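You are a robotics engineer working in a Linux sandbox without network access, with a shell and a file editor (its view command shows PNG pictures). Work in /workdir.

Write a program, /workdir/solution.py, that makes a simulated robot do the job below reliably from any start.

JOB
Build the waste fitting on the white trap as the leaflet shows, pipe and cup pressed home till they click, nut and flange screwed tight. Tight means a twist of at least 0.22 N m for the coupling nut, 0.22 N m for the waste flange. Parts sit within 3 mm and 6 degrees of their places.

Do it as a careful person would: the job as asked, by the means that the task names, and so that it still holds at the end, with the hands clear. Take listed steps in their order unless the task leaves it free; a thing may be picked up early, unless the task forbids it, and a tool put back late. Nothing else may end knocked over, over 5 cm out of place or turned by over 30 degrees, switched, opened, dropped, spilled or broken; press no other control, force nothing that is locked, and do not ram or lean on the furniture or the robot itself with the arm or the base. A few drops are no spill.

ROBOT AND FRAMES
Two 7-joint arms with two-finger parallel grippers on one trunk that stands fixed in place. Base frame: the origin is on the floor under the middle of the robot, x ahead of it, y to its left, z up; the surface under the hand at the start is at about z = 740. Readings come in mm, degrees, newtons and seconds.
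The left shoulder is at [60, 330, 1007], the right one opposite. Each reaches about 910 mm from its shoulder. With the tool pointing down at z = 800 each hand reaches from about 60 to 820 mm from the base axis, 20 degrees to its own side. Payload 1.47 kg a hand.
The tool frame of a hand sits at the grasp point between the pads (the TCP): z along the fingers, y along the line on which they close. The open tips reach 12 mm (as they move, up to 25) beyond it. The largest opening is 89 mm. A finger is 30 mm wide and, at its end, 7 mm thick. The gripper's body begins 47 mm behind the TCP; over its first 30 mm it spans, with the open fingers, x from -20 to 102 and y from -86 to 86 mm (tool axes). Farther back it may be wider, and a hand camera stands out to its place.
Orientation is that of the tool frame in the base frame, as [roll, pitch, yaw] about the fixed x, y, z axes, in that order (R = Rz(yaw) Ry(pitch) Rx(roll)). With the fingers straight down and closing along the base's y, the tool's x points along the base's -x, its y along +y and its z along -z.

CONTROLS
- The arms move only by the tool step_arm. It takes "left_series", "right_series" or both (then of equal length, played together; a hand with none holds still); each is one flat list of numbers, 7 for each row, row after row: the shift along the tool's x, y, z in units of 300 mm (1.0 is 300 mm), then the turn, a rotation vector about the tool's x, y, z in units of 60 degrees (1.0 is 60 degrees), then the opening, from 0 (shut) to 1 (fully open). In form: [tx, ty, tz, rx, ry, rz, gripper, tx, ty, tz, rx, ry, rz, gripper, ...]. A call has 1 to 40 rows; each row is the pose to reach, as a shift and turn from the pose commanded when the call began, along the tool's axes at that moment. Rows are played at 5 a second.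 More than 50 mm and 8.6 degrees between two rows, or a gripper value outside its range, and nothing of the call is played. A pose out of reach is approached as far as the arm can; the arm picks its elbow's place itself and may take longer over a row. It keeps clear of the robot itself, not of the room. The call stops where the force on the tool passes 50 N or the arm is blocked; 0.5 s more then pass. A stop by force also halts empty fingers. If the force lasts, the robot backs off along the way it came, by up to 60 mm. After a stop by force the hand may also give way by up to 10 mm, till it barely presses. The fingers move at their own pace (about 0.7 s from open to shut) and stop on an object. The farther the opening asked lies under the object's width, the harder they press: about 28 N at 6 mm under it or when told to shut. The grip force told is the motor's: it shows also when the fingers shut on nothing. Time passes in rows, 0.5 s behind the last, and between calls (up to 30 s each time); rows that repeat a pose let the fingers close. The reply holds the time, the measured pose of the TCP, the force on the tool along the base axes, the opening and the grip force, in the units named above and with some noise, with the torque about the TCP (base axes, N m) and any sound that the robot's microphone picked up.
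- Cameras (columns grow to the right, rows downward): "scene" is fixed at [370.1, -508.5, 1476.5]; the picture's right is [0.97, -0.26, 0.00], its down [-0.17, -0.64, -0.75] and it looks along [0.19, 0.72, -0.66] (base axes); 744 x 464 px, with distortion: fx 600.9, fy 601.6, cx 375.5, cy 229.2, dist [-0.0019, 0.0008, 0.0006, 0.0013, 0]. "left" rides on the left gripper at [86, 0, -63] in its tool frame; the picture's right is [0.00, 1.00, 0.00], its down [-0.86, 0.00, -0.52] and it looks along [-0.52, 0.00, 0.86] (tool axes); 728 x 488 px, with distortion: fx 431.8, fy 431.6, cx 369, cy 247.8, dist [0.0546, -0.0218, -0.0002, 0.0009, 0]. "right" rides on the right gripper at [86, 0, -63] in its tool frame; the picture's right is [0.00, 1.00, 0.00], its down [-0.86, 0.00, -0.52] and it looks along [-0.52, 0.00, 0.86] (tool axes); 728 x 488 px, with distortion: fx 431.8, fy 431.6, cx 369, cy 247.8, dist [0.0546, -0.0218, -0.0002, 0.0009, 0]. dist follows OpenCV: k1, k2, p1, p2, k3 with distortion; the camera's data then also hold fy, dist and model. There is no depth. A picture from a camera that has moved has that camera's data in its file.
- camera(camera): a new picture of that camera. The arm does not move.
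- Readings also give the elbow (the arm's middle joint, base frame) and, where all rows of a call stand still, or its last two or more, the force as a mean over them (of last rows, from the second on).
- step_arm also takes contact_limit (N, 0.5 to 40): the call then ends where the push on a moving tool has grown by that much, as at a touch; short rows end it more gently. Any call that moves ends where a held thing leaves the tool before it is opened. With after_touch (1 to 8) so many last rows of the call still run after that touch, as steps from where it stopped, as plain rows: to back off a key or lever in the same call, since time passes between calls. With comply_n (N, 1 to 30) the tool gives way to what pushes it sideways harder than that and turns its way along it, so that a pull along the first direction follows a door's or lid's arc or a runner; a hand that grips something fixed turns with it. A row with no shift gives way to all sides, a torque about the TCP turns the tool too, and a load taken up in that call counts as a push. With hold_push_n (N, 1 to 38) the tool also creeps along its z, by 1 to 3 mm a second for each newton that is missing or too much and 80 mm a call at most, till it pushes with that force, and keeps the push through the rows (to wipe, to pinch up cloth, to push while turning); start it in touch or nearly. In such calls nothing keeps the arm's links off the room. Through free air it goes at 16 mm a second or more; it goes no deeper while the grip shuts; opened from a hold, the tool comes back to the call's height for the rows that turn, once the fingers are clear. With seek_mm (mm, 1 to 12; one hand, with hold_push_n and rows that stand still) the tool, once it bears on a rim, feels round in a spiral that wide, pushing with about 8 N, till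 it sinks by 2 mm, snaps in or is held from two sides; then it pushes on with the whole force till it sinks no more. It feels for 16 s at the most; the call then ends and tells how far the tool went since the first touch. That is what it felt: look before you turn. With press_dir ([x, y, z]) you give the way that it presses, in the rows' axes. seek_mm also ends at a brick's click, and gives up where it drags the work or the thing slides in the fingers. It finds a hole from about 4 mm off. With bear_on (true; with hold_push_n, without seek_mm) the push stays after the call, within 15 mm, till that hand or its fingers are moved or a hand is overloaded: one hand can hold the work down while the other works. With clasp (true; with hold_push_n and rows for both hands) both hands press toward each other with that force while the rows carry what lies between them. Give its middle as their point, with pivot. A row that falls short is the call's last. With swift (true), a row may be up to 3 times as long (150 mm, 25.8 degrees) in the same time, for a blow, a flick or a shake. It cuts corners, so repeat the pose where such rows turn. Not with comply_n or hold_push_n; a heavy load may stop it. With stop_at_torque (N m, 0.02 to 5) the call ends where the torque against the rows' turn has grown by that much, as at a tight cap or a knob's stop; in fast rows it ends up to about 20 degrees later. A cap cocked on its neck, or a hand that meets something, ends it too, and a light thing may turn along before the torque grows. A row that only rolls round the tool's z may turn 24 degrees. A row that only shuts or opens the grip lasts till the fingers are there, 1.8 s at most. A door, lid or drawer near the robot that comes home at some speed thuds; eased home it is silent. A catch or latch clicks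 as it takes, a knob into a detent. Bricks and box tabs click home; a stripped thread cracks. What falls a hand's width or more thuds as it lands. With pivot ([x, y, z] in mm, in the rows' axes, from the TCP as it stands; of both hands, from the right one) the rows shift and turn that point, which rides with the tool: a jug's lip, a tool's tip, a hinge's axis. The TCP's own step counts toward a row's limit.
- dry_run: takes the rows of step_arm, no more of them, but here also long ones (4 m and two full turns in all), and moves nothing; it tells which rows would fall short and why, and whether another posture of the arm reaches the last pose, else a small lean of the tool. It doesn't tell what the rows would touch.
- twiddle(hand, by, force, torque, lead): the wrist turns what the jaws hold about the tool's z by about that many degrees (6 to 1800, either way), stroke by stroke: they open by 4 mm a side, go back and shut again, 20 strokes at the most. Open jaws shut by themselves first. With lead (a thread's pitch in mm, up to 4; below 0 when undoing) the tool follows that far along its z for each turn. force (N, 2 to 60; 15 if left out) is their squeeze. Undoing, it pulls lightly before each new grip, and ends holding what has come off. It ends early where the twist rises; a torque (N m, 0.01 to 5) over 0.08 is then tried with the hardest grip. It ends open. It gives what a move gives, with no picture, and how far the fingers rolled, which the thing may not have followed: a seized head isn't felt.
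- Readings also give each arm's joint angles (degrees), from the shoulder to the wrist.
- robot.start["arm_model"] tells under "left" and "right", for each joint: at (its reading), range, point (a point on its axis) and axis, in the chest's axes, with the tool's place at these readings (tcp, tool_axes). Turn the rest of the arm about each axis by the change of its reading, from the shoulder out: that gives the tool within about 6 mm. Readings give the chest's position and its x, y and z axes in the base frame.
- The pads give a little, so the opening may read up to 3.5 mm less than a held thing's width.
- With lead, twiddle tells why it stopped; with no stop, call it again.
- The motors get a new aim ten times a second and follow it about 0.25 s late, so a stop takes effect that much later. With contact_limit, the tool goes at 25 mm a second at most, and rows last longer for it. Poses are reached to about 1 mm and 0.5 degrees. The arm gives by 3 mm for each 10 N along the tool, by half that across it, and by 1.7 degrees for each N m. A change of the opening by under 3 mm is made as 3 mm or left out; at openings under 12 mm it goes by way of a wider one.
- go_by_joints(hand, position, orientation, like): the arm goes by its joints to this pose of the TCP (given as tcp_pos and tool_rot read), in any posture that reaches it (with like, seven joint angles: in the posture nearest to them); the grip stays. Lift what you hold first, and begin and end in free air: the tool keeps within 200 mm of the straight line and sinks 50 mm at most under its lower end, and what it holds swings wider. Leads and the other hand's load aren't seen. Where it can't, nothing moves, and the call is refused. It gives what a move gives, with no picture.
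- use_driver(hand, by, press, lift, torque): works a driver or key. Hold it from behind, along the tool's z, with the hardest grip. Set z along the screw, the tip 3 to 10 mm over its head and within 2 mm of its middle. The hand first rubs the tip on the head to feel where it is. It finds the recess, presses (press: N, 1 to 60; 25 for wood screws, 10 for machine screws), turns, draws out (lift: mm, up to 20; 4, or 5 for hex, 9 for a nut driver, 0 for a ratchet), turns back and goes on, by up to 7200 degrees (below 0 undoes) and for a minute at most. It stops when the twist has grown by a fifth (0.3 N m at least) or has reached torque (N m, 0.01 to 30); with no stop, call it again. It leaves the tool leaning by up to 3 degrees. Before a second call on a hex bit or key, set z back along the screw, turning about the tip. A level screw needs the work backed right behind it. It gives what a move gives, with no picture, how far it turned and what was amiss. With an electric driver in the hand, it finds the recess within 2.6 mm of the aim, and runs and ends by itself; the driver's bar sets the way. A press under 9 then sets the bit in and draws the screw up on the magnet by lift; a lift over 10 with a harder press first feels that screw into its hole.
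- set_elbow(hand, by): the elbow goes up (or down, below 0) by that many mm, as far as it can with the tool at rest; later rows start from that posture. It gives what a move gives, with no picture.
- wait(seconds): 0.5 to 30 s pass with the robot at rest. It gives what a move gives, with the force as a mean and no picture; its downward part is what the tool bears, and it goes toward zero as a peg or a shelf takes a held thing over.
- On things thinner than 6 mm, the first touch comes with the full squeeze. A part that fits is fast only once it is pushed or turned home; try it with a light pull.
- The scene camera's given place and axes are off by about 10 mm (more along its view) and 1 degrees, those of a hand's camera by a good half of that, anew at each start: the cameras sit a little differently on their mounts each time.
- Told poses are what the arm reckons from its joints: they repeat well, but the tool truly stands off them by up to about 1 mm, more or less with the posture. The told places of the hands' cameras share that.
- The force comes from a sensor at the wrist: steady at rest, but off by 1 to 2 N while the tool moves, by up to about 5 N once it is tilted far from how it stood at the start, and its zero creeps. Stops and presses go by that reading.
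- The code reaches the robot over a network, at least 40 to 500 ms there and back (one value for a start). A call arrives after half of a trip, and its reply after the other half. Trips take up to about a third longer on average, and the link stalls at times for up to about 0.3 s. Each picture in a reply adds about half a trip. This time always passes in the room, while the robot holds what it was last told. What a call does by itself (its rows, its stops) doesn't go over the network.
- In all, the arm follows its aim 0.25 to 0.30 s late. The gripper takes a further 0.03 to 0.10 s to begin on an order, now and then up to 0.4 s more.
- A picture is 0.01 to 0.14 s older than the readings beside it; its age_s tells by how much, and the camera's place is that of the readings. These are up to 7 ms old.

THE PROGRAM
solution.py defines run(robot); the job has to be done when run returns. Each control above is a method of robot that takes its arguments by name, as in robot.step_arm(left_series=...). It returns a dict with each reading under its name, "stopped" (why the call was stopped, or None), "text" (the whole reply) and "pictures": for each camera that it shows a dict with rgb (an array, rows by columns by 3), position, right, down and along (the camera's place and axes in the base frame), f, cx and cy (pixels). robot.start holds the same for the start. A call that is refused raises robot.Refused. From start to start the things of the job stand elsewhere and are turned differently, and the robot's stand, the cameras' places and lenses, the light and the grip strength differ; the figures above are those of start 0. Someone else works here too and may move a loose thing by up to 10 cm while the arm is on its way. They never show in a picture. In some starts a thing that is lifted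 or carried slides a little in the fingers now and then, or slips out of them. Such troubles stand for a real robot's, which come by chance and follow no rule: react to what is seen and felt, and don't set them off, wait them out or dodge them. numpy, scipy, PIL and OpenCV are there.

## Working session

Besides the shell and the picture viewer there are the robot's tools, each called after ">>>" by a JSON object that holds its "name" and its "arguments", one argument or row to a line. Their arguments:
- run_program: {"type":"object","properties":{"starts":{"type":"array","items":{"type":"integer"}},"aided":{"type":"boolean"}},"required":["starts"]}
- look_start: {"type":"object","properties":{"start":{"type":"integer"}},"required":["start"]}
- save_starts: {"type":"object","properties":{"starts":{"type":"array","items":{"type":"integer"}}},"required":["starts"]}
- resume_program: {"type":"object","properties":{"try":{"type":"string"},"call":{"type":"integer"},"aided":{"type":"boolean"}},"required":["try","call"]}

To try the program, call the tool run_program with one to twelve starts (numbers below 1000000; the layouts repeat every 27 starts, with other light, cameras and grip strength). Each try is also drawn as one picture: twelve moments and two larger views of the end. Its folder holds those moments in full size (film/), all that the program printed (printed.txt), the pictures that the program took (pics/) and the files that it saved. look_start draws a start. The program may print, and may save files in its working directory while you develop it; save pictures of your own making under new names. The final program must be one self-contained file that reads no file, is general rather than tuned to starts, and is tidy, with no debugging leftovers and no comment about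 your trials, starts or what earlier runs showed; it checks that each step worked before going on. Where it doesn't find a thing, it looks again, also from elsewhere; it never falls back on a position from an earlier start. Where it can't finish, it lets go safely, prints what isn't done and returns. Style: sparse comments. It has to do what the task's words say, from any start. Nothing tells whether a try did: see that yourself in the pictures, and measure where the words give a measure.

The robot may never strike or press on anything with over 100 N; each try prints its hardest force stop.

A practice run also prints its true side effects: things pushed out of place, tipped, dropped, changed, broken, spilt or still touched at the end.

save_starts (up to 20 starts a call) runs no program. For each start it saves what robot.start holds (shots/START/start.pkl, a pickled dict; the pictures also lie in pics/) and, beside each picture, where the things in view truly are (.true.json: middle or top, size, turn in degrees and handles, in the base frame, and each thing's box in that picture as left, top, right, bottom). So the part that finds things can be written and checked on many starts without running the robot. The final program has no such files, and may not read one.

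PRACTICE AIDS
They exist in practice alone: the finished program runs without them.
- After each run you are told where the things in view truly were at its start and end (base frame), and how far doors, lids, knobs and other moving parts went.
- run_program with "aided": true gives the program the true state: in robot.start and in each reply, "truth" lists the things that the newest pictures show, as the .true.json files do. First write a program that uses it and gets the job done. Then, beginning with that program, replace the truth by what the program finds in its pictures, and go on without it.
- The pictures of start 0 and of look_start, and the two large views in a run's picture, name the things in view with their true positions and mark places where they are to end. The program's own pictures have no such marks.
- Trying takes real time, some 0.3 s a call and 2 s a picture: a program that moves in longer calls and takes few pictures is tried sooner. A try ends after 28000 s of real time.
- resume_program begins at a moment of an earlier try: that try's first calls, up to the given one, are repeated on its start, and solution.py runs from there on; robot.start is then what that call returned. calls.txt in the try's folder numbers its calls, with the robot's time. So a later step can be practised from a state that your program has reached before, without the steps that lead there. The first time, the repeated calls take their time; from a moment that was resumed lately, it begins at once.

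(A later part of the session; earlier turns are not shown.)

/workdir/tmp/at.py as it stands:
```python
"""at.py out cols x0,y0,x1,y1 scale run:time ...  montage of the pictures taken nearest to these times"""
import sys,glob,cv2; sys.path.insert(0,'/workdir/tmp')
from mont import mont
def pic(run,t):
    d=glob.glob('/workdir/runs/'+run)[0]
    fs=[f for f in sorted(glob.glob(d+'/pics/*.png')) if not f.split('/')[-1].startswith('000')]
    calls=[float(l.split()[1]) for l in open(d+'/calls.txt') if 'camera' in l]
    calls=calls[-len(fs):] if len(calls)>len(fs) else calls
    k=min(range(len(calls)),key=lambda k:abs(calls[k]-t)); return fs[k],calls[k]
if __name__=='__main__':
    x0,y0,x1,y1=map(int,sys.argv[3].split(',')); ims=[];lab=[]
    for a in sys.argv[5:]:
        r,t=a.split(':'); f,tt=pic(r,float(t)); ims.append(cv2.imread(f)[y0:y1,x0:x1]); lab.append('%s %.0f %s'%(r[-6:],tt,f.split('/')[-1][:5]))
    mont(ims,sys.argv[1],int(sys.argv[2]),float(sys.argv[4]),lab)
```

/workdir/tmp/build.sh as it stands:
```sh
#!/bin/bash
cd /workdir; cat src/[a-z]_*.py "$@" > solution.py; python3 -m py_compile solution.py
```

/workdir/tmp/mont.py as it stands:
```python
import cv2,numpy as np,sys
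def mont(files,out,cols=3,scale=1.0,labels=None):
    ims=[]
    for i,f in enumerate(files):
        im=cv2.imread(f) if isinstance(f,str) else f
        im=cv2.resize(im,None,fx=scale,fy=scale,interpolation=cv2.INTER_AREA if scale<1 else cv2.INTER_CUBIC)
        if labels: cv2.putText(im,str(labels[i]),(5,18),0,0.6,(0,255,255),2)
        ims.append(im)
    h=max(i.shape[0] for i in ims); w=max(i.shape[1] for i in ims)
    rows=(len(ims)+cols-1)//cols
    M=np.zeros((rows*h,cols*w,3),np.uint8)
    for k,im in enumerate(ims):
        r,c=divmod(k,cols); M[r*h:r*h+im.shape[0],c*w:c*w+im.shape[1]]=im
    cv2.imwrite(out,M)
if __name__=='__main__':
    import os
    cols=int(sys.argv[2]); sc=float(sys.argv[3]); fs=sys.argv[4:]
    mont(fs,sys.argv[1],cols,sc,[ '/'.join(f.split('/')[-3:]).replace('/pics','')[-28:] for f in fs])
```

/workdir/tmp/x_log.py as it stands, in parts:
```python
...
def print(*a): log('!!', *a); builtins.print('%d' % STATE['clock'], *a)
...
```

```bash
cd /workdir && grep -n -A45 "== seal" runs/111_start2016/log.txt | cut -c1-170 | head -60; grep camera runs/110_start2016/calls.txt | awk '{printf "%s:%s ", $1,$2}'
```

```text
24: 157 == seal
25- 157 take left [597.8 309.7 768.5] [ 0. -0.  0.] effort 10
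26- 171   touch True low corner 0.5 [0.5 0.4 0.5]
27- 178   shut w 11.8 low corner 3.7 [0.2 0.5 0.1]
28- 179   load [-0.3 -0.2  0.5] turn 0.6 [0.8, 0.8] w 11.8 err [-0.6 -0.3 -0.9] tilt 1/0
29- 183   load [ 0.   0.2 -0.1] turn 0.1 [0.83, 0.84] w 11.8 err [-0.5 -0.8 -0.7] tilt 0/1
30- 188   load [-0.1 -0.2  0.2] turn 0.0 [0.79, 0.79] w 11.8 err [-1.  -0.2 -1. ] tilt 0/1
31- 193   let go l [604.8  11.6 904.5] [-23.   1.   0.] w11.8 F[0.5 0.4 0.5] [  0.1  -0.  136.3]
32- 195   push 9  tips [  6.1  12.4 139.8] w 11.8 [0.7 0.9 8.4]
33- 199   push 2.5  tips [  6.2  12.7 139.1] w 14.8 [0.8 0.8 2.9]
34- 211   stack [ -0.    0.5 134.9] 0.89 err [-1.6 -0.4 -1.7] tilt 1/1
35- 217   gauge 28 -> 27.8 asked 28.0
36- 224   push 13  tips [  0.3  -0.3 143.4] w 28.1 [-2.1  2.1 11.7]
37- 225   push 16  tips [  0.2  -0.2 141.3] w 28.1 [-0.5  0.8 13.6]
38- 227   push 16  tips [  0.2  -0.2 141.1] w 28.5 [ 0.1  0.9 15.5]
39- 228   push 19  tips [ -0.    0.1 138. ] w 28.5 [-0.6  1.8 17.6]
40- 235   gauge 33.8 -> 33.7 asked 33.8
41- 242   push 19  tips [  0.4  -0.2 137.7] w 34.8 [-3.4  2.4 16.5]
42- 243   push 19  tips [  0.3  -0.3 135.4] w 34.8 [ 0.3  0.3 15.2]
43- 245   push 19  tips [  0.2  -0.3 130.7] w 34.8 [ 0.6  0.1 15.4]
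44- 252   gauge 32.7 -> 32.9 asked 32.7
45- 255   push 19  tips [  0.1   0.3 129.4] w 31.4 [-0.4  1.1 18.6]
46- 257   push 22  tips [  0.1   0.4 128.9] w 31.4 [-0.2  0.6 21.3]
47- 262   gauge 33.1 -> 33.3 asked 33.1
48- 264   push 25  tips [  0.   0. 122.] w 31.4 [-1.   1.4 22. ]
49- 267   push 25  tips [ -0.1   0.4 120.5] w 31.4 [ 0.7  0.1 23.7]
50- 269   push 28  tips [ -0.1   0.4 117.2] w 31.4 [ 0.8  0.6 26.2]
51- 271   push 28  tips [ -0.3   0.5 112.9] w 31.4 [ 0.8  0.8 25.9]
52- 273   push 28  tips [ -0.2   0.6 109.4] w 31.4 [ 1.4 -0.6 25. ]
53- 274   push 28  tips [ -0.9   1.  101.8] w 31.4 [ 2.9 -1.4 20.7]
54- 275   push 28  tips [ -0.7   0.8 100.3] w 31.8 [ 1.   0.3 27.6]
55- 284   stack [-0.8  0.6 90.9] 0.8 err [-1.4 -0.2 -1.7] tilt 0/0
56- 284 state nut after call 170
57- 284 == nut
58- 284 take left [489.1 -35.5 766.2] [-30.  -0.   0.] effort 9
59- 299   shut w 49.6 low corner 4.4 [0.7 0.6 0.3]
60- 300   load [-0.5 -0.1  0.7] turn 0.4 [0.69, 0.69] w 49.6 err [-0.5 -0.  -1.1] tilt 0/0
61- 303   load [ 0.4 -0.1 -0.3] turn 0.1 [0.65, 0.65] w 49.6 err [-0.9 -0.8 -0.7] tilt 0/0
62- 305   load [-0.2  0.   0.2] turn 0.1 [0.69, 0.69] w 49.6 err [-0.7 -0.2 -0.9] tilt 0/0
63- 315   push 6  tips [  0.7  -0.3 111.5] w 49.6 [1.  0.3 6.3]
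64- 316   load [-0.3  0.4  0.2] turn 0.1 [0.7, 0.7] w 49.6 err [-1.2 -0.3 -1.2] tilt 0/0
65- 319   push 6  tips [ -0.3   0.7 105. ] w 49.6 [0.3 0.3 0.3]
66- 323   push 12  tips [-0.4  0.4 94.1] w 49.6 [ 0.8  0.5 10.3]
67- 324   let go l [599.1  -0.5 856.1] [-26.  -0.   0.] w49.6 F[ 4.4 -1.1  1.8] [-0.6  0.3 89.1]
68- 330   stack [-0.3  0.5 88. ] 0.78 err [-0.9 -0.4 -1.6] tilt 0/0
69- 415   >> ['fingers rolled: 1071.0', 'strokes: 8', 'stopped: the twist at the wrist rose to the torque asked for']
4:8.4 6:10.7 8:13.9 10:16.8 13:21.4 15:23.6 17:26.2 19:28.5 22:38.0 24:43.0 26:48.3 30:59.6 32:64.6 34:69.8 42:102.1 44:104.9 50:111.6 52:117.7 55:119.7 67:139.5 87:167.6 90:173.3 92:175.9 100:185.1 102:188.8 106:191.7 123:216.5 157:261.1 159:264.2 161:271.3 163:274.4 209:339.1 211:342.2 213:345.4 280:447.6 282:449.1 333:519.8 336:525.2 338:528.0 344:534.5 346:537.4 351:541.2 357:553.9 362:560.1 371:648.8 374:654.4 376:657.0 382:663.5 384:666.9 389:670.8 399:684.0 418:709.8 422:720.5 424:723.2 437:736.4 439:741.1 444:744.8 457:766.4 478:792.8 481:798.5 483:801.2 490:808.7 492:812.3 495:814.3 501:822.3 506:828.8 521:918.9 524:925.4 526:928.1 532:934.8 534:938.6 539:942.3 547:951.9 552:958.3 
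```

```bash
cd /workdir && python3 tmp/at.py tmp/m.png 6 240,130,500,390 0.95 110_start2016:216.5 110_start2016:261.1 110_start2016:264.2 110_start2016:271.3 110_start2016:274.4 110_start2016:339.1 110_start2016:342.2 110_start2016:345.4 110_start2016:447.6 110_start2016:449.1 110_start2016:519.8; sed -n 123,333p runs/110_start2016/calls.txt | awk '{printf "%s:%.1f ", $1,$2-p; p=$2}'
```

```text
123:216.5 124:2.3 125:1.2 126:1.2 127:1.5 128:0.9 129:0.8 130:2.3 131:1.5 132:1.4 133:1.5 134:1.5 135:1.4 136:1.4 137:1.4 138:0.9 139:1.4 140:1.5 141:0.8 142:0.9 143:0.8 144:0.9 145:0.8 146:0.9 147:1.5 148:1.4 149:1.5 150:1.6 151:1.5 152:1.4 153:1.5 154:1.6 155:1.9 156:1.4 157:0.1 158:3.0 159:0.1 160:6.9 161:0.2 162:3.0 163:0.1 164:5.7 165:2.9 166:1.2 167:1.5 168:0.8 169:1.0 170:2.3 171:1.4 172:1.7 173:0.8 174:0.9 175:1.4 176:1.5 177:0.8 178:0.9 179:0.8 180:0.9 181:0.9 182:0.8 183:1.5 184:1.4 185:1.5 186:1.6 187:0.9 188:0.8 189:1.5 190:1.4 191:1.5 192:1.4 193:1.5 194:1.5 195:1.2 196:1.5 197:0.8 198:0.9 199:0.9 200:1.9 201:1.5 202:1.8 203:1.5 204:1.4 205:1.5 206:1.6 207:1.9 208:1.4 209:0.2 210:3.0 211:0.1 212:3.0 213:0.2 214:1.8 215:1.2 216:1.3 217:1.2 218:1.5 219:1.4 220:1.5 221:1.4 222:1.4 223:1.5 224:0.9 225:0.8 226:0.9 227:0.8 228:0.9 229:0.8 230:2.2 231:1.5 232:1.6 233:0.9 234:0.8 235:0.9 236:1.5 237:1.4 238:1.4 239:1.5 240:1.4 241:1.5 242:1.5 243:1.4 244:0.8 245:0.9 246:0.8 247:0.9 248:0.8 249:0.9 250:2.0 251:1.5 252:1.4 253:1.5 254:1.7 255:0.8 256:0.9 257:0.8 258:1.3 259:1.4 260:1.3 261:1.4 262:1.3 263:6.0 264:1.3 265:6.0 266:2.3 267:2.3 268:2.2 269:2.3 270:2.3 271:2.2 272:2.3 273:1.6 274:1.9 275:1.4 276:1.6 277:1.7 278:2.0 279:1.4 280:0.2 281:1.4 282:0.1 283:1.8 284:1.2 285:1.3 286:1.5 287:0.8 288:0.8 289:0.9 290:0.8 291:0.9 292:0.8 293:2.3 294:1.5 295:1.6 296:0.9 297:0.8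 298:1.5 299:1.2 300:0.9 301:0.9 302:0.9 303:0.8 304:0.9 305:0.8 306:1.7 307:1.6 308:0.9 309:0.8 310:0.9 311:1.2 312:1.5 313:2.2 314:2.3 315:2.2 316:2.3 317:1.6 318:1.7 319:1.4 320:1.4 321:1.5 322:2.8 323:2.2 324:1.5 325:1.4 326:1.7 327:1.5 328:1.6 329:1.9 330:2.0 331:1.7 332:1.2 333:0.2 
```

View /workdir/tmp/m.png

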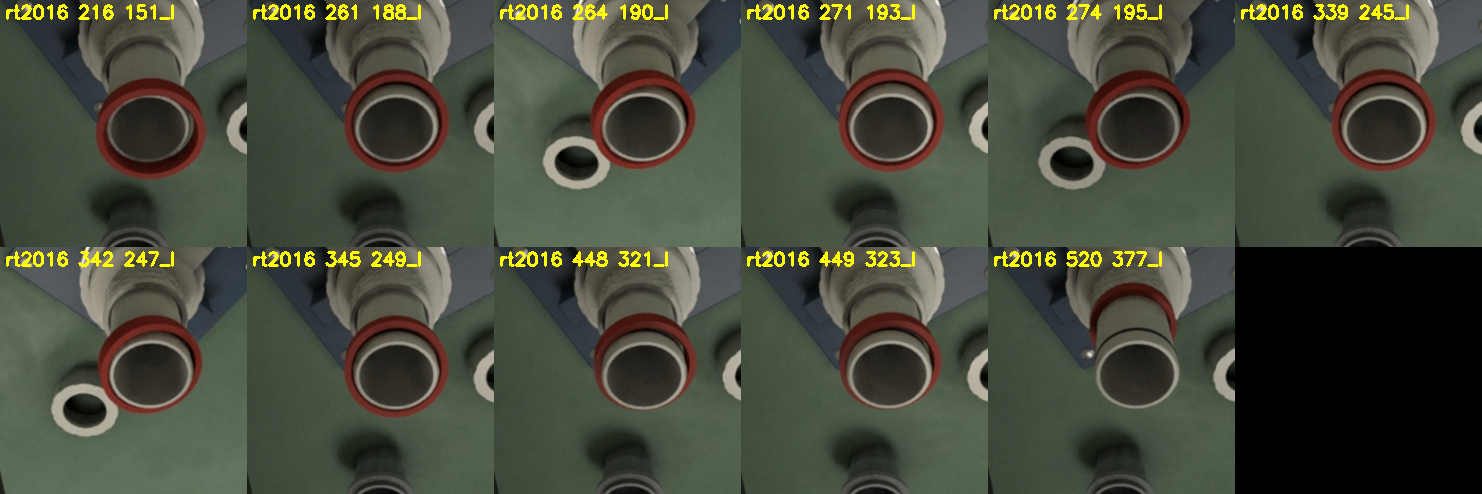

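```bash
cd /workdir && cat > solution.py <<'EOF'
def run(robot):
    s = robot.start
    print(s['clock'], s['left_tcp_pos'], s['left_tool_rot'], s['left_grip_width'], s['left_grip_force'], s['left_contact_force'], s['left_moment'])
EOF
```

```text
(no output)
```

>>> {"name": "resume_program", "arguments": {
  "try": "110_start2016",
  "call": 148
}}

```text
start 2016: the program ran to its end; ended at 249 s after 0 calls; force stops 0; side effects: wa seal is still touched; picture: runs/112_start2016/film.png
truly, at the start (base frame, mm): pipe seal middle [598.0, 298.0, 744.0], turned 71.0 degrees; waste gasket middle [660.0, -408.0, 744.0], turned 47.0 degrees; basin plug middle [597.0, -229.0, 755.0], turned -52.0 degrees; tail pipe middle [604.0, 168.0, 756.0], turned 29.0 degrees; coupling nut middle [490.0, -35.0, 751.0], turned -56.0 degrees; waste cup middle [444.0, 99.0, 762.0], turned -32.0 degrees; waste flange middle [709.0, -200.0, 754.0], turned 117.0 degrees
truly, at the end (base frame, mm): pipe seal middle [600.0, -1.0, 874.0], turned 61.0 degrees; waste gasket middle [660.0, -408.0, 744.0], turned 47.0 degrees; basin plug middle [597.0, -229.0, 755.0], turned -52.0 degrees; tail pipe middle [600.0, 0.0, 842.0], turned -119.0 degrees; coupling nut middle [490.0, -35.0, 751.0], turned -56.0 degrees; waste cup middle [444.0, 99.0, 762.0], turned -32.0 degrees; waste flange middle [709.0, -200.0, 754.0], turned 117.0 degrees; leaflet middle [878.0, 88.0, 873.0], turned -97.0 degrees
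248.6 [599.3, -0.5, 902.2] [-178.7, 0.4, -31.3] 35.1 5.8 [0.4, 0.7, 26.2] [0.09, 0.14, 0.01]
```

>>> {"name": "resume_program", "arguments": {
  "try": "110_start2016",
  "call": 152
}}

```text
start 2016: the program ran to its end; ended at 255 s after 0 calls; force stops 0; side effects: none; picture: runs/113_start2016/film.png
truly, at the start (base frame, mm): pipe seal middle [598.0, 298.0, 744.0], turned 71.0 degrees; waste gasket middle [660.0, -408.0, 744.0], turned 47.0 degrees; basin plug middle [597.0, -229.0, 755.0], turned -52.0 degrees; tail pipe middle [604.0, 168.0, 756.0], turned 29.0 degrees; coupling nut middle [490.0, -35.0, 751.0], turned -56.0 degrees; waste cup middle [444.0, 99.0, 762.0], turned -32.0 degrees; waste flange middle [709.0, -200.0, 754.0], turned 117.0 degrees
truly, at the end (base frame, mm): pipe seal middle [600.0, 0.0, 873.0], turned 61.0 degrees; basin plug middle [597.0, -229.0, 755.0], turned -52.0 degrees; tail pipe middle [600.0, 0.0, 842.0], turned -119.0 degrees; coupling nut middle [490.0, -35.0, 751.0], turned -56.0 degrees; waste cup middle [444.0, 99.0, 762.0], turned -32.0 degrees; waste flange middle [709.0, -200.0, 754.0], turned 117.0 degrees; leaflet middle [878.0, 88.0, 873.0], turned -97.0 degrees
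254.6 [596.5, 0.6, 932.0] [-178.0, 2.6, -31.3] 45.9 0.0 [0.5, 0.5, -0.2] [-0.09, 0.08, 0.02]
```

>>> {"name": "resume_program", "arguments": {
  "try": "110_start2016",
  "call": 204
}}

```text
start 2016: the program ran to its end; ended at 333 s after 0 calls; force stops 0; side effects: none; picture: runs/114_start2016/film.png
truly, at the start (base frame, mm): pipe seal middle [598.0, 298.0, 744.0], turned 71.0 degrees; waste gasket middle [660.0, -408.0, 744.0], turned 47.0 degrees; basin plug middle [597.0, -229.0, 755.0], turned -52.0 degrees; tail pipe middle [604.0, 168.0, 756.0], turned 29.0 degrees; coupling nut middle [490.0, -35.0, 751.0], turned -56.0 degrees; waste cup middle [444.0, 99.0, 762.0], turned -32.0 degrees; waste flange middle [709.0, -200.0, 754.0], turned 117.0 degrees
truly, at the end (base frame, mm): pipe seal middle [600.0, 0.0, 871.0], turned 60.0 degrees; basin plug middle [597.0, -229.0, 755.0], turned -52.0 degrees; tail pipe middle [600.0, 0.0, 842.0], turned -119.0 degrees; coupling nut middle [490.0, -35.0, 751.0], turned -56.0 degrees; waste cup middle [444.0, 99.0, 762.0], turned -32.0 degrees; waste flange middle [709.0, -200.0, 754.0], turned 117.0 degrees; leaflet middle [878.0, 88.0, 873.0], turned -97.0 degrees
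332.5 [599.7, -0.0, 931.6] [-180.0, 1.1, -31.3] 47.7 0.0 [0.5, 0.5, 0.1] [-0.1, 0.06, 0.01]
```

>>> {"name": "resume_program", "arguments": {
  "try": "110_start2016",
  "call": 272
}}

```text
start 2016: the program ran to its end; ended at 436 s after 0 calls; force stops 0; side effects: wa pipe is still touched; wa seal is still touched; picture: runs/115_start2016/film.png
truly, at the start (base frame, mm): pipe seal middle [598.0, 298.0, 744.0], turned 71.0 degrees; waste gasket middle [660.0, -408.0, 744.0], turned 47.0 degrees; basin plug middle [597.0, -229.0, 755.0], turned -52.0 degrees; tail pipe middle [604.0, 168.0, 756.0], turned 29.0 degrees; coupling nut middle [490.0, -35.0, 751.0], turned -56.0 degrees; waste cup middle [444.0, 99.0, 762.0], turned -32.0 degrees; waste flange middle [709.0, -200.0, 754.0], turned 117.0 degrees
truly, at the end (base frame, mm): pipe seal middle [600.0, 0.0, 868.0], turned 60.0 degrees; basin plug middle [597.0, -229.0, 755.0], turned -52.0 degrees; tail pipe middle [600.0, 0.0, 842.0], turned -119.0 degrees; coupling nut middle [490.0, -35.0, 751.0], turned -56.0 degrees; waste cup middle [444.0, 99.0, 762.0], turned -32.0 degrees; leaflet middle [878.0, 88.0, 873.0], turned -97.0 degrees
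435.8 [600.4, 2.4, 893.8] [176.5, 0.3, -30.7] 34.8 26.5 [2.7, 0.0, 36.4] [-0.22, 0.15, 0.03]
```

```bash
cd /workdir && cp tmp/solution_final2.py solution.py; grep calib runs/111_start2016/log.txt
```

```text
  48 calib left [-8.4  4.9 -6.7 -0.  -0.5  0.2] [599.4  -0.9 739.3]
  68 calib right [ 0.1 -2.1  2.3 -0.7 -0.5 -0.4] [600.2  -0.2 740. ]
```

```bash
cd /workdir && tmp/build.sh tmp/x_log.py
```

```text
(no output)
```

>>> {"name": "run_program", "arguments": {
  "starts": [296,297,298,299,300,301,302,303,304,305,306,307],
  "aided": true
}}

```text
start 296: the program ran to its end; ended at 848 s after 445 calls; force stops 0; side effects: none; picture: runs/116_start296/film.png
truly, at the start (base frame, mm): pipe seal middle [801.0, 234.0, 744.0], turned -97.0 degrees; waste gasket middle [640.0, 189.0, 744.0], turned 169.0 degrees; basin plug middle [722.0, -92.0, 755.0], turned 14.0 degrees; tail pipe middle [727.0, 100.0, 756.0], turned -43.0 degrees; coupling nut middle [463.0, -12.0, 751.0], turned -135.0 degrees; waste cup middle [531.0, -310.0, 762.0], turned 139.0 degrees; waste flange middle [672.0, -196.0, 754.0], turned -118.0 degrees
truly, at the end (base frame, mm): waste gasket middle [600.0, 50.0, 908.0], turned 159.0 degrees; basin plug middle [599.0, 50.0, 916.0], turned 37.0 degrees; tail pipe middle [600.0, 50.0, 842.0], turned -60.0 degrees; coupling nut middle [600.0, 50.0, 833.0], turned -125.0 degrees; waste cup middle [600.0, 50.0, 886.0], turned 169.0 degrees; waste flange middle [600.0, 50.0, 906.0], turned -114.0 degrees
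97 pipe: it is no longer where it was
142 pipe: it is no longer where it was
848 the waste fitting is built

start 297: the program ran to its end; ended at 783 s after 409 calls; force stops 0; side effects: none; picture: runs/116_start297/film.png
truly, at the start (base frame, mm): pipe seal middle [405.0, 234.0, 744.0], turned -121.0 degrees; waste gasket middle [699.0, -19.0, 744.0], turned 45.0 degrees; basin plug middle [619.0, -109.0, 755.0], turned -152.0 degrees; tail pipe middle [612.0, 256.0, 756.0], turned 157.0 degrees; coupling nut middle [715.0, 392.0, 751.0], turned -138.0 degrees; waste cup middle [523.0, -57.0, 762.0], turned 139.0 degrees; waste flange middle [496.0, 97.0, 754.0], turned -131.0 degrees
truly, at the end (base frame, mm): waste gasket middle [600.0, 100.0, 908.0], turned 115.0 degrees; basin plug middle [600.0, 100.0, 916.0], turned -129.0 degrees; tail pipe middle [600.0, 100.0, 842.0], turned 42.0 degrees; coupling nut middle [600.0, 100.0, 833.0], turned -165.0 degrees; waste cup middle [600.0, 100.0, 886.0], turned 154.0 degrees; waste flange middle [600.0, 100.0, 906.0], turned -136.0 degrees
783 the waste fitting is built

start 298: the program ran to its end; ended at 757 s after 401 calls; force stops 0; side effects: none; picture: runs/116_start298/film.png
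truly, at the start (base frame, mm): pipe seal middle [470.0, 196.0, 744.0], turned -40.0 degrees; waste gasket middle [766.0, 97.0, 744.0], turned 134.0 degrees; basin plug middle [656.0, -135.0, 755.0], turned -79.0 degrees; tail pipe middle [711.0, 269.0, 756.0], turned 3.0 degrees; coupling nut middle [573.0, -83.0, 751.0], turned -146.0 degrees; waste cup middle [482.0, 90.0, 762.0], turned 125.0 degrees; waste flange middle [642.0, -266.0, 754.0], turned -38.0 degrees
truly, at the end (base frame, mm): waste gasket middle [651.0, 50.0, 908.0], turned 30.0 degrees; basin plug middle [650.0, 49.0, 916.0], turned -68.0 degrees; tail pipe middle [650.0, 50.0, 842.0], turned -118.0 degrees; coupling nut middle [650.0, 50.0, 833.0], turned -128.0 degrees; waste cup middle [650.0, 50.0, 886.0], turned 137.0 degrees; waste flange middle [650.0, 50.0, 906.0], turned -22.0 degrees
575 flange: it is no longer where it was
756 the waste fitting is built

start 299: the program ran to its end; ended at 965 s after 419 calls; force stops 0; side effects: none; picture: runs/116_start299/film.png
truly, at the start (base frame, mm): pipe seal middle [701.0, 50.0, 744.0], turned -72.0 degrees; waste gasket middle [708.0, -374.0, 744.0], turned 71.0 degrees; basin plug middle [492.0, -305.0, 755.0], turned 12.0 degrees; tail pipe middle [661.0, 204.0, 756.0], turned -95.0 degrees; coupling nut middle [580.0, 91.0, 751.0], turned -126.0 degrees; waste cup middle [424.0, -49.0, 762.0], turned 36.0 degrees; waste flange middle [468.0, -154.0, 754.0], turned -161.0 degrees
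truly, at the end (base frame, mm): tail pipe middle [600.0, -50.0, 842.0], turned 99.0 degrees; coupling nut middle [600.0, -50.0, 833.0], turned -132.0 degrees; waste cup middle [600.0, -50.0, 886.0], turned 53.0 degrees; waste flange middle [600.0, -50.0, 906.0], turned -173.0 degrees
116 pipe: it is no longer where it was
965 the waste fitting is built

start 300: the program ran to its end; ended at 885 s after 427 calls; force stops 0; side effects: none; picture: runs/116_start300/film.png
truly, at the start (base frame, mm): pipe seal middle [567.0, 204.0, 744.0], turned -78.0 degrees; waste gasket middle [456.0, 156.0, 744.0], turned -104.0 degrees; basin plug middle [471.0, -227.0, 755.0], turned 19.0 degrees; tail pipe middle [740.0, 253.0, 756.0], turned -152.0 degrees; coupling nut middle [482.0, 3.0, 751.0], turned 27.0 degrees; waste cup middle [703.0, -38.0, 762.0], turned -126.0 degrees; waste flange middle [676.0, -137.0, 754.0], turned 118.0 degrees
truly, at the end (base frame, mm): waste gasket middle [600.0, 50.0, 908.0], turned -109.0 degrees; basin plug middle [600.0, 50.0, 916.0], turned 51.0 degrees; tail pipe middle [600.0, 50.0, 842.0], turned -112.0 degrees; coupling nut middle [600.0, 50.0, 833.0], turned 36.0 degrees; waste cup middle [600.0, 50.0, 886.0], turned -116.0 degrees; waste flange middle [600.0, 50.0, 906.0], turned 153.0 degrees
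298 seal: it does not slide home
884 the waste fitting is built

start 301: the program ran to its end; ended at 804 s after 391 calls; force stops 0; side effects: none; picture: runs/116_start301/film.png
truly, at the start (base frame, mm): pipe seal middle [575.0, 217.0, 744.0], turned -130.0 degrees; waste gasket middle [514.0, -177.0, 744.0], turned 122.0 degrees; basin plug middle [716.0, -178.0, 755.0], turned -174.0 degrees; tail pipe middle [589.0, 125.0, 756.0], turned 127.0 degrees; coupling nut middle [716.0, 96.0, 751.0], turned -170.0 degrees; waste cup middle [611.0, -172.0, 762.0], turned -142.0 degrees; waste flange middle [705.0, -384.0, 754.0], turned 136.0 degrees
truly, at the end (base frame, mm): pipe seal middle [600.0, -50.0, 836.0], turned -154.0 degrees; waste gasket middle [601.0, -50.0, 908.0], turned 133.0 degrees; basin plug middle [600.0, -50.0, 916.0], turned -161.0 degrees; tail pipe middle [600.0, -50.0, 842.0], turned 60.0 degrees; coupling nut middle [600.0, -50.0, 833.0], turned 174.0 degrees; waste cup middle [600.0, -50.0, 886.0], turned -156.0 degrees; waste flange middle [600.0, -50.0, 906.0], turned 157.0 degrees
804 the waste fitting is built

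start 302: the program ran to its end; ended at 675 s after 381 calls; force stops 0; side effects: none; picture: runs/116_start302/film.png
truly, at the start (base frame, mm): pipe seal middle [529.0, 21.0, 744.0], turned -159.0 degrees; waste gasket middle [589.0, -108.0, 744.0], turned -75.0 degrees; basin plug middle [693.0, -213.0, 755.0], turned 36.0 degrees; tail pipe middle [539.0, 245.0, 756.0], turned 52.0 degrees; coupling nut middle [747.0, 205.0, 751.0], turned -152.0 degrees; waste cup middle [666.0, 229.0, 762.0], turned -79.0 degrees; waste flange middle [499.0, 105.0, 754.0], turned 140.0 degrees
truly, at the end (base frame, mm): waste gasket middle [650.0, 49.0, 908.0], turned -52.0 degrees; tail pipe middle [650.0, 50.0, 842.0], turned 135.0 degrees; coupling nut middle [650.0, 50.0, 833.0], turned -175.0 degrees; waste cup middle [650.0, 50.0, 886.0], turned -96.0 degrees; waste flange middle [650.0, 50.0, 906.0], turned 141.0 degrees
675 the waste fitting is built

start 303: the program ran to its end; ended at 887 s after 442 calls; force stops 0; side effects: none; picture: runs/116_start303/film.png
truly, at the start (base frame, mm): pipe seal middle [716.0, -51.0, 744.0], turned 52.0 degrees; waste gasket middle [575.0, -80.0, 744.0], turned -101.0 degrees; basin plug middle [451.0, -112.0, 755.0], turned -9.0 degrees; tail pipe middle [713.0, 180.0, 756.0], turned 156.0 degrees; coupling nut middle [604.0, 192.0, 751.0], turned 103.0 degrees; waste cup middle [443.0, 58.0, 762.0], turned 126.0 degrees; waste flange middle [583.0, -224.0, 754.0], turned -5.0 degrees
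truly, at the end (base frame, mm): waste gasket middle [600.0, 50.0, 908.0], turned -94.0 degrees; basin plug middle [600.0, 51.0, 916.0], turned 34.0 degrees; tail pipe middle [600.0, 50.0, 842.0], turned -105.0 degrees; coupling nut middle [600.0, 50.0, 833.0], turned 84.0 degrees; waste cup middle [600.0, 50.0, 886.0], turned 120.0 degrees; waste flange middle [600.0, 50.0, 906.0], turned 8.0 degrees
491 cup: it is no longer where it was
809 plug: it slipped out of the fingers
887 the waste fitting is built

start 304: the program ran to its end; ended at 815 s after 380 calls; force stops 0; side effects: none; picture: runs/116_start304/film.png
truly, at the start (base frame, mm): pipe seal middle [538.0, -33.0, 744.0], turned 121.0 degrees; waste gasket middle [443.0, 113.0, 744.0], turned 151.0 degrees; basin plug middle [552.0, -147.0, 755.0], turned -155.0 degrees; tail pipe middle [526.0, 138.0, 756.0], turned 55.0 degrees; coupling nut middle [499.0, 380.0, 751.0], turned 77.0 degrees; waste cup middle [529.0, -239.0, 762.0], turned 150.0 degrees; waste flange middle [680.0, -66.0, 754.0], turned -9.0 degrees
truly, at the end (base frame, mm): waste gasket middle [601.0, 100.0, 908.0], turned 151.0 degrees; basin plug middle [600.0, 101.0, 916.0], turned -130.0 degrees; tail pipe middle [600.0, 100.0, 842.0], turned 91.0 degrees; coupling nut middle [600.0, 100.0, 833.0], turned 51.0 degrees; waste cup middle [600.0, 100.0, 886.0], turned 176.0 degrees; waste flange middle [600.0, 100.0, 906.0], turned 4.0 degrees
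110 pipe: it is no longer where it was
815 the waste fitting is built

start 305: the program ran to its end; ended at 842 s after 418 calls; force stops 0; side effects: none; picture: runs/116_start305/film.png
truly, at the start (base frame, mm): pipe seal middle [680.0, -43.0, 744.0], turned -177.0 degrees; waste gasket middle [401.0, -64.0, 744.0], turned 22.0 degrees; basin plug middle [478.0, 103.0, 755.0], turned 108.0 degrees; tail pipe middle [668.0, 343.0, 756.0], turned 76.0 degrees; coupling nut middle [572.0, 280.0, 751.0], turned 167.0 degrees; waste cup middle [368.0, 38.0, 762.0], turned -33.0 degrees; waste flange middle [795.0, -257.0, 754.0], turned -97.0 degrees
truly, at the end (base frame, mm): waste gasket middle [600.0, 50.0, 908.0], turned 15.0 degrees; tail pipe middle [600.0, 50.0, 842.0], turned -104.0 degrees; coupling nut middle [600.0, 50.0, 833.0], turned 142.0 degrees; waste cup middle [600.0, 50.0, 886.0], turned -14.0 degrees
841 the waste fitting is built

start 306: the program ran to its end; ended at 797 s after 427 calls; force stops 0; side effects: none; picture: runs/116_start306/film.png
truly, at the start (base frame, mm): pipe seal middle [565.0, 356.0, 744.0], turned 87.0 degrees; waste gasket middle [700.0, -106.0, 744.0], turned -52.0 degrees; basin plug middle [490.0, 125.0, 755.0], turned 58.0 degrees; tail pipe middle [720.0, 298.0, 756.0], turned -120.0 degrees; coupling nut middle [688.0, 451.0, 751.0], turned 95.0 degrees; waste cup middle [728.0, -8.0, 762.0], turned -27.0 degrees; waste flange middle [609.0, -40.0, 754.0], turned 107.0 degrees
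truly, at the end (base frame, mm): waste gasket middle [601.0, 150.0, 908.0], turned -36.0 degrees; basin plug middle [600.0, 150.0, 916.0], turned 73.0 degrees; tail pipe middle [600.0, 150.0, 842.0], turned 44.0 degrees; coupling nut middle [600.0, 150.0, 833.0], turned 61.0 degrees; waste cup middle [600.0, 150.0, 886.0], turned -10.0 degrees; waste flange middle [600.0, 150.0, 906.0], turned 119.0 degrees
508 gasket: it is no longer where it was
796 the waste fitting is built

start 307: the program ran to its end; ended at 819 s after 380 calls; force stops 0; side effects: none; picture: runs/116_start307/film.png
truly, at the start (base frame, mm): pipe seal middle [613.0, 443.0, 744.0], turned 115.0 degrees; waste gasket middle [623.0, -76.0, 744.0], turned -166.0 degrees; basin plug middle [725.0, -64.0, 755.0], turned 31.0 degrees; tail pipe middle [541.0, 328.0, 756.0], turned 62.0 degrees; coupling nut middle [688.0, 320.0, 751.0], turned -110.0 degrees; waste cup middle [519.0, 218.0, 762.0], turned 122.0 degrees; waste flange middle [663.0, -201.0, 754.0], turned 2.0 degrees
truly, at the end (base frame, mm): waste gasket middle [600.0, 100.0, 908.0], turned -150.0 degrees; basin plug middle [600.0, 100.0, 916.0], turned 58.0 degrees; tail pipe middle [600.0, 100.0, 842.0], turned 45.0 degrees; coupling nut middle [600.0, 100.0, 833.0], turned -150.0 degrees; waste cup middle [600.0, 100.0, 886.0], turned 108.0 degrees; waste flange middle [600.0, 100.0, 906.0], turned 11.0 degrees
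818 the waste fitting is built
```

```bash
cd /workdir && cp tmp/solution_final2.py solution.py
```

```text
(no output)
```

```bash
cd /workdir && python3 tmp/summ.py 116 | cut -c1-170; grep -c "slipped" runs/*/printed.txt | grep -v ":0" | sed 's/runs.//; s/.printed.txt//' | tr '\n' ' '; tmp/build.sh tmp/x_log.py
```

```text
116_start296 pi 28N 64.2 se 13N 91.1 nu N 82.3 cu 20N 123.7 ga 13N 163.2 fl N 152.1 pl 6N 160.3
      170 pipe lay
116_start297 pi 28N 65.2 se 13N 92.1 nu N 81.3 cu 35N 123.4 ga 13N 163.6 fl 6N 151.5 pl 6N 160.4
116_start298 pi 28N 64.3 se 16N 93.3 nu N 81.0 cu 28N 123.4 ga 13N 163.5 fl N 151.8 pl N 159.9
116_start299 pi 35N 64.4 se 13N 92.7 nu N 81.6 cu 20N 123.6 ga 13N 163.5 fl N 151.9 pl N 159.3
      146 pipe lay
116_start300 pi 28N 63.9 se 25N 92.1 nu N 81.6 cu 20N 123.1 ga 13N 163.5 fl N 151.5 pl N 160.2
      118 pipe lay
116_start301 pi 28N 63.5 se 16N 92.0 nu N 80.8 cu 28N 123.1 ga 13N 163.2 fl 6N 151.2 pl 6N 160.1
116_start302 pi 28N 64.9 se 13N 91.3 nu N 81.9 cu 20N 123.9 ga 13N 164.0 fl N 152.5 pl N 158.4
116_start303 pi 28N 64.4 se 19N 92.4 nu N 81.4 cu 20N 123.2 ga 16N 163.2 fl 6N 151.8 pl 6N 160.0
      111 pipe lay
116_start304 pi 28N 64.0 se 16N 92.2 nu N 81.6 cu 35N 123.4 ga 13N 163.0 fl N 151.7 pl 6N 160.3
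116_start305 pi 28N 63.9 se 19N 92.8 nu N 81.4 cu 20N 123.4 ga 13N 163.4 fl N 151.5 pl 6N 159.1
      110 pipe lay
116_start306 pi 28N 64.7 se 13N 93.7 nu N 82.1 cu 20N 123.9 ga 13N 163.8 fl N 152.1 pl 6N 160.0
      99 pipe lay
      533 gasket lay
116_start307 pi 28N 64.2 se 13N 93.0 nu N 81.6 cu 35N 123.4 ga 16N 163.4 fl N 151.7 pl 6N 158.8
038_start4:2 047_start1:1 047_start3:2 047_start4:3 047_start6:1 051_start4:2 055_start78:1 055_start80:1 057_start81:3 057_start82:2 057_start85:3 059_start96:1 059_start97:5 060_start94:4 060_start99:3 061_start102:1 061_start104:3 061_start106:1 063_start118:1 063_start120:2 063_start122:2 064_start125:2 064_start130:1 064_start131:1 064_start132:4 064_start134:1 064_start136:1 065_start137:1 065_start144:1 065_start145:2 066_start151:1 066_start153:1 066_start157:1 066_start160:3 067_start151:1 067_start161:2 067_start162:2 067_start167:1 072_start176:2 072_start177:1 072_start180:1 072_start188:1 073_start183:2 073_start190:2 073_start191:1 073_start193:1 074_start198:2 074_start201:1 074_start202:2 074_start204:1 074_start205:2 075_start1000:2 075_start1008:1 075_start1012:1 075_start1014:1 075_start1018:1 075_start1020:1 075_start1022:1 076_start1020:1 079_start1020:2 085_start224:1 086_start228:1 086_start229:1 086_start232:1 088_start223:1 092_start223:1 092_start234:1 094_start234:1 095_start237:1 095_start240:1 095_start242:1 095_start245:2 098_start248:1 098_start253:2 098_start254:1 102_start261:2 102_start265:1 102_start268:1 106_start265:3 109_start2001:13 109_start2015:2 110_start2000:1 110_start2002:1 110_start2006:1 110_start2014:2 116_start303:1 
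```

>>> {"name": "run_program", "arguments": {
  "starts": [81,85,94,97,99,104,132,160,205,245,1014,2014],
  "aided": true
}}

```text
start 81: the program ran to its end; ended at 818 s after 382 calls; force stops 0; side effects: none; picture: runs/117_start81/film.png
truly, at the start (base frame, mm): pipe seal middle [405.0, 234.0, 744.0], turned -121.0 degrees; waste gasket middle [699.0, -18.0, 744.0], turned 45.0 degrees; basin plug middle [619.0, -108.0, 755.0], turned -152.0 degrees; tail pipe middle [612.0, 256.0, 756.0], turned 157.0 degrees; coupling nut middle [715.0, 392.0, 751.0], turned -138.0 degrees; waste cup middle [523.0, -57.0, 762.0], turned 139.0 degrees; waste flange middle [496.0, 97.0, 754.0], turned -131.0 degrees
truly, at the end (base frame, mm): waste gasket middle [600.0, 100.0, 908.0], turned 106.0 degrees; basin plug middle [600.0, 100.0, 916.0], turned -134.0 degrees; tail pipe middle [600.0, 100.0, 842.0], turned -104.0 degrees; coupling nut middle [600.0, 100.0, 833.0], turned -165.0 degrees; waste cup middle [600.0, 100.0, 886.0], turned 153.0 degrees; waste flange middle [600.0, 100.0, 906.0], turned -123.0 degrees
735 plug: it slipped out of the fingers
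817 the waste fitting is built

start 85: the program ran to its end; ended at 921 s after 515 calls; force stops 0; side effects: none; picture: runs/117_start85/film.png
truly, at the start (base frame, mm): pipe seal middle [575.0, 217.0, 744.0], turned -130.0 degrees; waste gasket middle [514.0, -177.0, 744.0], turned 122.0 degrees; basin plug middle [716.0, -178.0, 755.0], turned -174.0 degrees; tail pipe middle [589.0, 125.0, 756.0], turned 127.0 degrees; coupling nut middle [716.0, 96.0, 751.0], turned -170.0 degrees; waste cup middle [611.0, -172.0, 762.0], turned -142.0 degrees; waste flange middle [705.0, -384.0, 754.0], turned 136.0 degrees
truly, at the end (base frame, mm): pipe seal middle [600.0, -50.0, 836.0], turned -86.0 degrees; waste gasket middle [600.0, -50.0, 908.0], turned 139.0 degrees; basin plug middle [599.0, -50.0, 916.0], turned -155.0 degrees; tail pipe middle [600.0, -50.0, 842.0], turned 61.0 degrees; coupling nut middle [600.0, -50.0, 833.0], turned 158.0 degrees; waste cup middle [600.0, -50.0, 886.0], turned -153.0 degrees; waste flange middle [600.0, -50.0, 906.0], turned 146.0 degrees
175 seal: it slipped out of the fingers
219 seal: it slipped out of the fingers
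648 gasket: it has slid in the fingers
921 the waste fitting is built

start 94: the program ran to its end; ended at 757 s after 390 calls; force stops 0; side effects: none; picture: runs/117_start94/film.png
truly, at the start (base frame, mm): pipe seal middle [455.0, 342.0, 744.0], turned 70.0 degrees; waste gasket middle [519.0, -9.0, 744.0], turned -168.0 degrees; basin plug middle [577.0, -182.0, 755.0], turned 87.0 degrees; tail pipe middle [757.0, 410.0, 756.0], turned -56.0 degrees; coupling nut middle [677.0, 300.0, 751.0], turned -116.0 degrees; waste cup middle [563.0, 245.0, 762.0], turned 139.0 degrees; waste flange middle [672.0, -42.0, 754.0], turned 155.0 degrees
truly, at the end (base frame, mm): waste gasket middle [600.0, 100.0, 908.0], turned -151.0 degrees; basin plug middle [600.0, 100.0, 916.0], turned 115.0 degrees; tail pipe middle [600.0, 100.0, 842.0], turned 46.0 degrees; coupling nut middle [600.0, 100.0, 833.0], turned -150.0 degrees; waste cup middle [600.0, 100.0, 886.0], turned 127.0 degrees; waste flange middle [600.0, 100.0, 906.0], turned 140.0 degrees
756 the waste fitting is built

start 97: the program ran to its end; ended at 737 s after 373 calls; force stops 0; side effects: none; picture: runs/117_start97/film.png
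truly, at the start (base frame, mm): pipe seal middle [547.0, 158.0, 744.0], turned 41.0 degrees; waste gasket middle [449.0, 133.0, 744.0], turned 42.0 degrees; basin plug middle [644.0, -276.0, 755.0], turned 136.0 degrees; tail pipe middle [359.0, 85.0, 756.0], turned 4.0 degrees; coupling nut middle [557.0, 263.0, 751.0], turned 122.0 degrees; waste cup middle [593.0, -173.0, 762.0], turned 167.0 degrees; waste flange middle [499.0, -25.0, 754.0], turned 41.0 degrees
truly, at the end (base frame, mm): waste gasket middle [600.0, 50.0, 908.0], turned 48.0 degrees; basin plug middle [601.0, 50.0, 916.0], turned 175.0 degrees; tail pipe middle [600.0, 50.0, 842.0], turned -61.0 degrees; coupling nut middle [600.0, 50.0, 833.0], turned 97.0 degrees; waste cup middle [600.0, 50.0, 886.0], turned -168.0 degrees; waste flange middle [600.0, 50.0, 906.0], turned 7.0 degrees
736 the waste fitting is built

start 99: the program ran to its end; ended at 714 s after 409 calls; force stops 0; side effects: none; picture: runs/117_start99/film.png
truly, at the start (base frame, mm): pipe seal middle [598.0, 297.0, 744.0], turned 71.0 degrees; waste gasket middle [660.0, -409.0, 744.0], turned 47.0 degrees; basin plug middle [597.0, -229.0, 755.0], turned -52.0 degrees; tail pipe middle [604.0, 167.0, 756.0], turned 29.0 degrees; coupling nut middle [490.0, -35.0, 751.0], turned -56.0 degrees; waste cup middle [444.0, 99.0, 762.0], turned -32.0 degrees; waste flange middle [709.0, -200.0, 754.0], turned 117.0 degrees
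truly, at the end (base frame, mm): tail pipe middle [600.0, 0.0, 842.0], turned -121.0 degrees; coupling nut middle [600.0, 0.0, 833.0], turned -62.0 degrees; waste cup middle [600.0, 0.0, 886.0], turned -31.0 degrees; waste flange middle [600.0, 0.0, 906.0], turned 124.0 degrees
713 the waste fitting is built

start 104: the program ran to its end; ended at 881 s after 434 calls; force stops 0; side effects: none; picture: runs/117_start104/film.png
truly, at the start (base frame, mm): pipe seal middle [670.0, 300.0, 744.0], turned 153.0 degrees; waste gasket middle [484.0, 88.0, 744.0], turned 118.0 degrees; basin plug middle [562.0, -224.0, 755.0], turned -30.0 degrees; tail pipe middle [701.0, 157.0, 756.0], turned -134.0 degrees; coupling nut middle [495.0, -62.0, 751.0], turned -112.0 degrees; waste cup middle [647.0, -93.0, 762.0], turned 159.0 degrees; waste flange middle [659.0, -277.0, 754.0], turned -10.0 degrees
truly, at the end (base frame, mm): waste gasket middle [600.0, 50.0, 908.0], turned 112.0 degrees; basin plug middle [600.0, 50.0, 916.0], turned -9.0 degrees; tail pipe middle [600.0, 50.0, 842.0], turned -107.0 degrees; coupling nut middle [600.0, 50.0, 833.0], turned -117.0 degrees; waste cup middle [600.0, 50.0, 886.0], turned 173.0 degrees; waste flange middle [600.0, 50.0, 906.0], turned 14.0 degrees
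803 plug: it slipped out of the fingers
881 the waste fitting is built

start 132: the program ran to its end; ended at 763 s after 419 calls; force stops 0; side effects: none; picture: runs/117_start132/film.png
truly, at the start (base frame, mm): pipe seal middle [675.0, 182.0, 744.0], turned 95.0 degrees; waste gasket middle [701.0, -331.0, 744.0], turned 115.0 degrees; basin plug middle [576.0, -122.0, 755.0], turned 42.0 degrees; tail pipe middle [593.0, 195.0, 756.0], turned 30.0 degrees; coupling nut middle [477.0, 74.0, 751.0], turned 125.0 degrees; waste cup middle [694.0, -154.0, 762.0], turned 10.0 degrees; waste flange middle [477.0, -249.0, 754.0], turned 56.0 degrees
truly, at the end (base frame, mm): waste gasket middle [600.0, 50.0, 908.0], turned 154.0 degrees; basin plug middle [600.0, 50.0, 916.0], turned 64.0 degrees; tail pipe middle [600.0, 50.0, 842.0], turned -105.0 degrees; coupling nut middle [600.0, 50.0, 833.0], turned 106.0 degrees; waste cup middle [600.0, 50.0, 886.0], turned 36.0 degrees; waste flange middle [600.0, 50.0, 906.0], turned 76.0 degrees
581 flange: it is no longer where it was
762 the waste fitting is built

start 160: the program ran to its end; ended at 750 s after 381 calls; force stops 0; side effects: none; picture: runs/117_start160/film.png
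truly, at the start (base frame, mm): pipe seal middle [496.0, 209.0, 744.0], turned 177.0 degrees; waste gasket middle [644.0, -143.0, 744.0], turned 104.0 degrees; basin plug middle [726.0, -129.0, 755.0], turned -41.0 degrees; tail pipe middle [507.0, 57.0, 756.0], turned -57.0 degrees; coupling nut middle [767.0, 51.0, 751.0], turned 113.0 degrees; waste cup middle [686.0, 309.0, 762.0], turned 167.0 degrees; waste flange middle [611.0, -242.0, 754.0], turned 125.0 degrees
truly, at the end (base frame, mm): waste gasket middle [650.0, 100.0, 908.0], turned 112.0 degrees; basin plug middle [650.0, 100.0, 916.0], turned -27.0 degrees; tail pipe middle [650.0, 100.0, 842.0], turned 149.0 degrees; coupling nut middle [650.0, 100.0, 833.0], turned 126.0 degrees; waste cup middle [650.0, 100.0, 886.0], turned 143.0 degrees; waste flange middle [650.0, 100.0, 906.0], turned 132.0 degrees
749 the waste fitting is built

start 205: the program ran to its end; ended at 843 s after 384 calls; force stops 0; side effects: none; picture: runs/117_start205/film.png
truly, at the start (base frame, mm): pipe seal middle [547.0, 158.0, 744.0], turned 41.0 degrees; waste gasket middle [449.0, 133.0, 744.0], turned 42.0 degrees; basin plug middle [644.0, -276.0, 755.0], turned 136.0 degrees; tail pipe middle [359.0, 85.0, 756.0], turned 4.0 degrees; coupling nut middle [557.0, 263.0, 751.0], turned 122.0 degrees; waste cup middle [593.0, -173.0, 762.0], turned 167.0 degrees; waste flange middle [499.0, -25.0, 754.0], turned 41.0 degrees
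truly, at the end (base frame, mm): waste gasket middle [600.0, 50.0, 908.0], turned 42.0 degrees; basin plug middle [600.0, 50.0, 916.0], turned 173.0 degrees; tail pipe middle [600.0, 50.0, 842.0], turned -60.0 degrees; coupling nut middle [600.0, 50.0, 833.0], turned 102.0 degrees; waste cup middle [600.0, 50.0, 886.0], turned -175.0 degrees; waste flange middle [600.0, 50.0, 906.0], turned 62.0 degrees
842 the waste fitting is built

start 245: the program ran to its end; ended at 833 s after 435 calls; force stops 0; side effects: none; picture: runs/117_start245/film.png
truly, at the start (base frame, mm): pipe seal middle [701.0, 50.0, 744.0], turned -72.0 degrees; waste gasket middle [708.0, -374.0, 744.0], turned 71.0 degrees; basin plug middle [492.0, -305.0, 755.0], turned 12.0 degrees; tail pipe middle [661.0, 204.0, 756.0], turned -95.0 degrees; coupling nut middle [580.0, 91.0, 751.0], turned -126.0 degrees; waste cup middle [424.0, -49.0, 762.0], turned 36.0 degrees; waste flange middle [468.0, -154.0, 754.0], turned -161.0 degrees
truly, at the end (base frame, mm): waste gasket middle [600.0, -50.0, 908.0], turned 97.0 degrees; basin plug middle [600.0, -51.0, 916.0], turned 33.0 degrees; tail pipe middle [600.0, -50.0, 842.0], turned 78.0 degrees; coupling nut middle [600.0, -50.0, 833.0], turned -145.0 degrees; waste cup middle [600.0, -50.0, 886.0], turned 51.0 degrees; waste flange middle [600.0, -50.0, 906.0], turned -162.0 degrees
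115 pipe: it slipped out of the fingers
832 the waste fitting is built

start 1014: the program ran to its end; ended at 755 s after 371 calls; force stops 0; side effects: none; picture: runs/117_start1014/film.png
truly, at the start (base frame, mm): pipe seal middle [552.0, -9.0, 744.0], turned -93.0 degrees; waste gasket middle [634.0, -167.0, 744.0], turned 172.0 degrees; basin plug middle [673.0, -285.0, 755.0], turned 38.0 degrees; tail pipe middle [747.0, 221.0, 756.0], turned -139.0 degrees; coupling nut middle [550.0, -82.0, 751.0], turned -116.0 degrees; waste cup middle [684.0, 138.0, 762.0], turned -172.0 degrees; waste flange middle [439.0, -32.0, 754.0], turned -65.0 degrees
truly, at the end (base frame, mm): waste gasket middle [650.0, 0.0, 908.0], turned 157.0 degrees; basin plug middle [649.0, 0.0, 916.0], turned 67.0 degrees; tail pipe middle [650.0, 0.0, 842.0], turned 78.0 degrees; coupling nut middle [650.0, 0.0, 833.0], turned -83.0 degrees; waste cup middle [650.0, 0.0, 886.0], turned 170.0 degrees; waste flange middle [650.0, 0.0, 906.0], turned -131.0 degrees
755 the waste fitting is built

start 2014: the program ran to its end; ended at 912 s after 414 calls; force stops 0; side effects: none; picture: runs/117_start2014/film.png
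truly, at the start (base frame, mm): pipe seal middle [547.0, 158.0, 744.0], turned 41.0 degrees; waste gasket middle [449.0, 133.0, 744.0], turned 42.0 degrees; basin plug middle [644.0, -276.0, 755.0], turned 136.0 degrees; tail pipe middle [359.0, 85.0, 756.0], turned 4.0 degrees; coupling nut middle [557.0, 263.0, 751.0], turned 122.0 degrees; waste cup middle [593.0, -173.0, 762.0], turned 167.0 degrees; waste flange middle [499.0, -25.0, 754.0], turned 41.0 degrees
truly, at the end (base frame, mm): pipe seal middle [600.0, 50.0, 836.0], turned 48.0 degrees; waste gasket middle [600.0, 50.0, 908.0], turned 39.0 degrees; basin plug middle [600.0, 50.0, 916.0], turned 176.0 degrees; tail pipe middle [600.0, 50.0, 842.0], turned -68.0 degrees; coupling nut middle [600.0, 50.0, 833.0], turned 103.0 degrees; waste cup middle [600.0, 50.0, 886.0], turned -178.0 degrees; waste flange middle [600.0, 50.0, 906.0], turned 69.0 degrees
195 seal: it is no longer where it was
911 the waste fitting is built
```

```bash
cd /workdir && cp tmp/solution_final2.py solution.py
```

```text
(no output)
```

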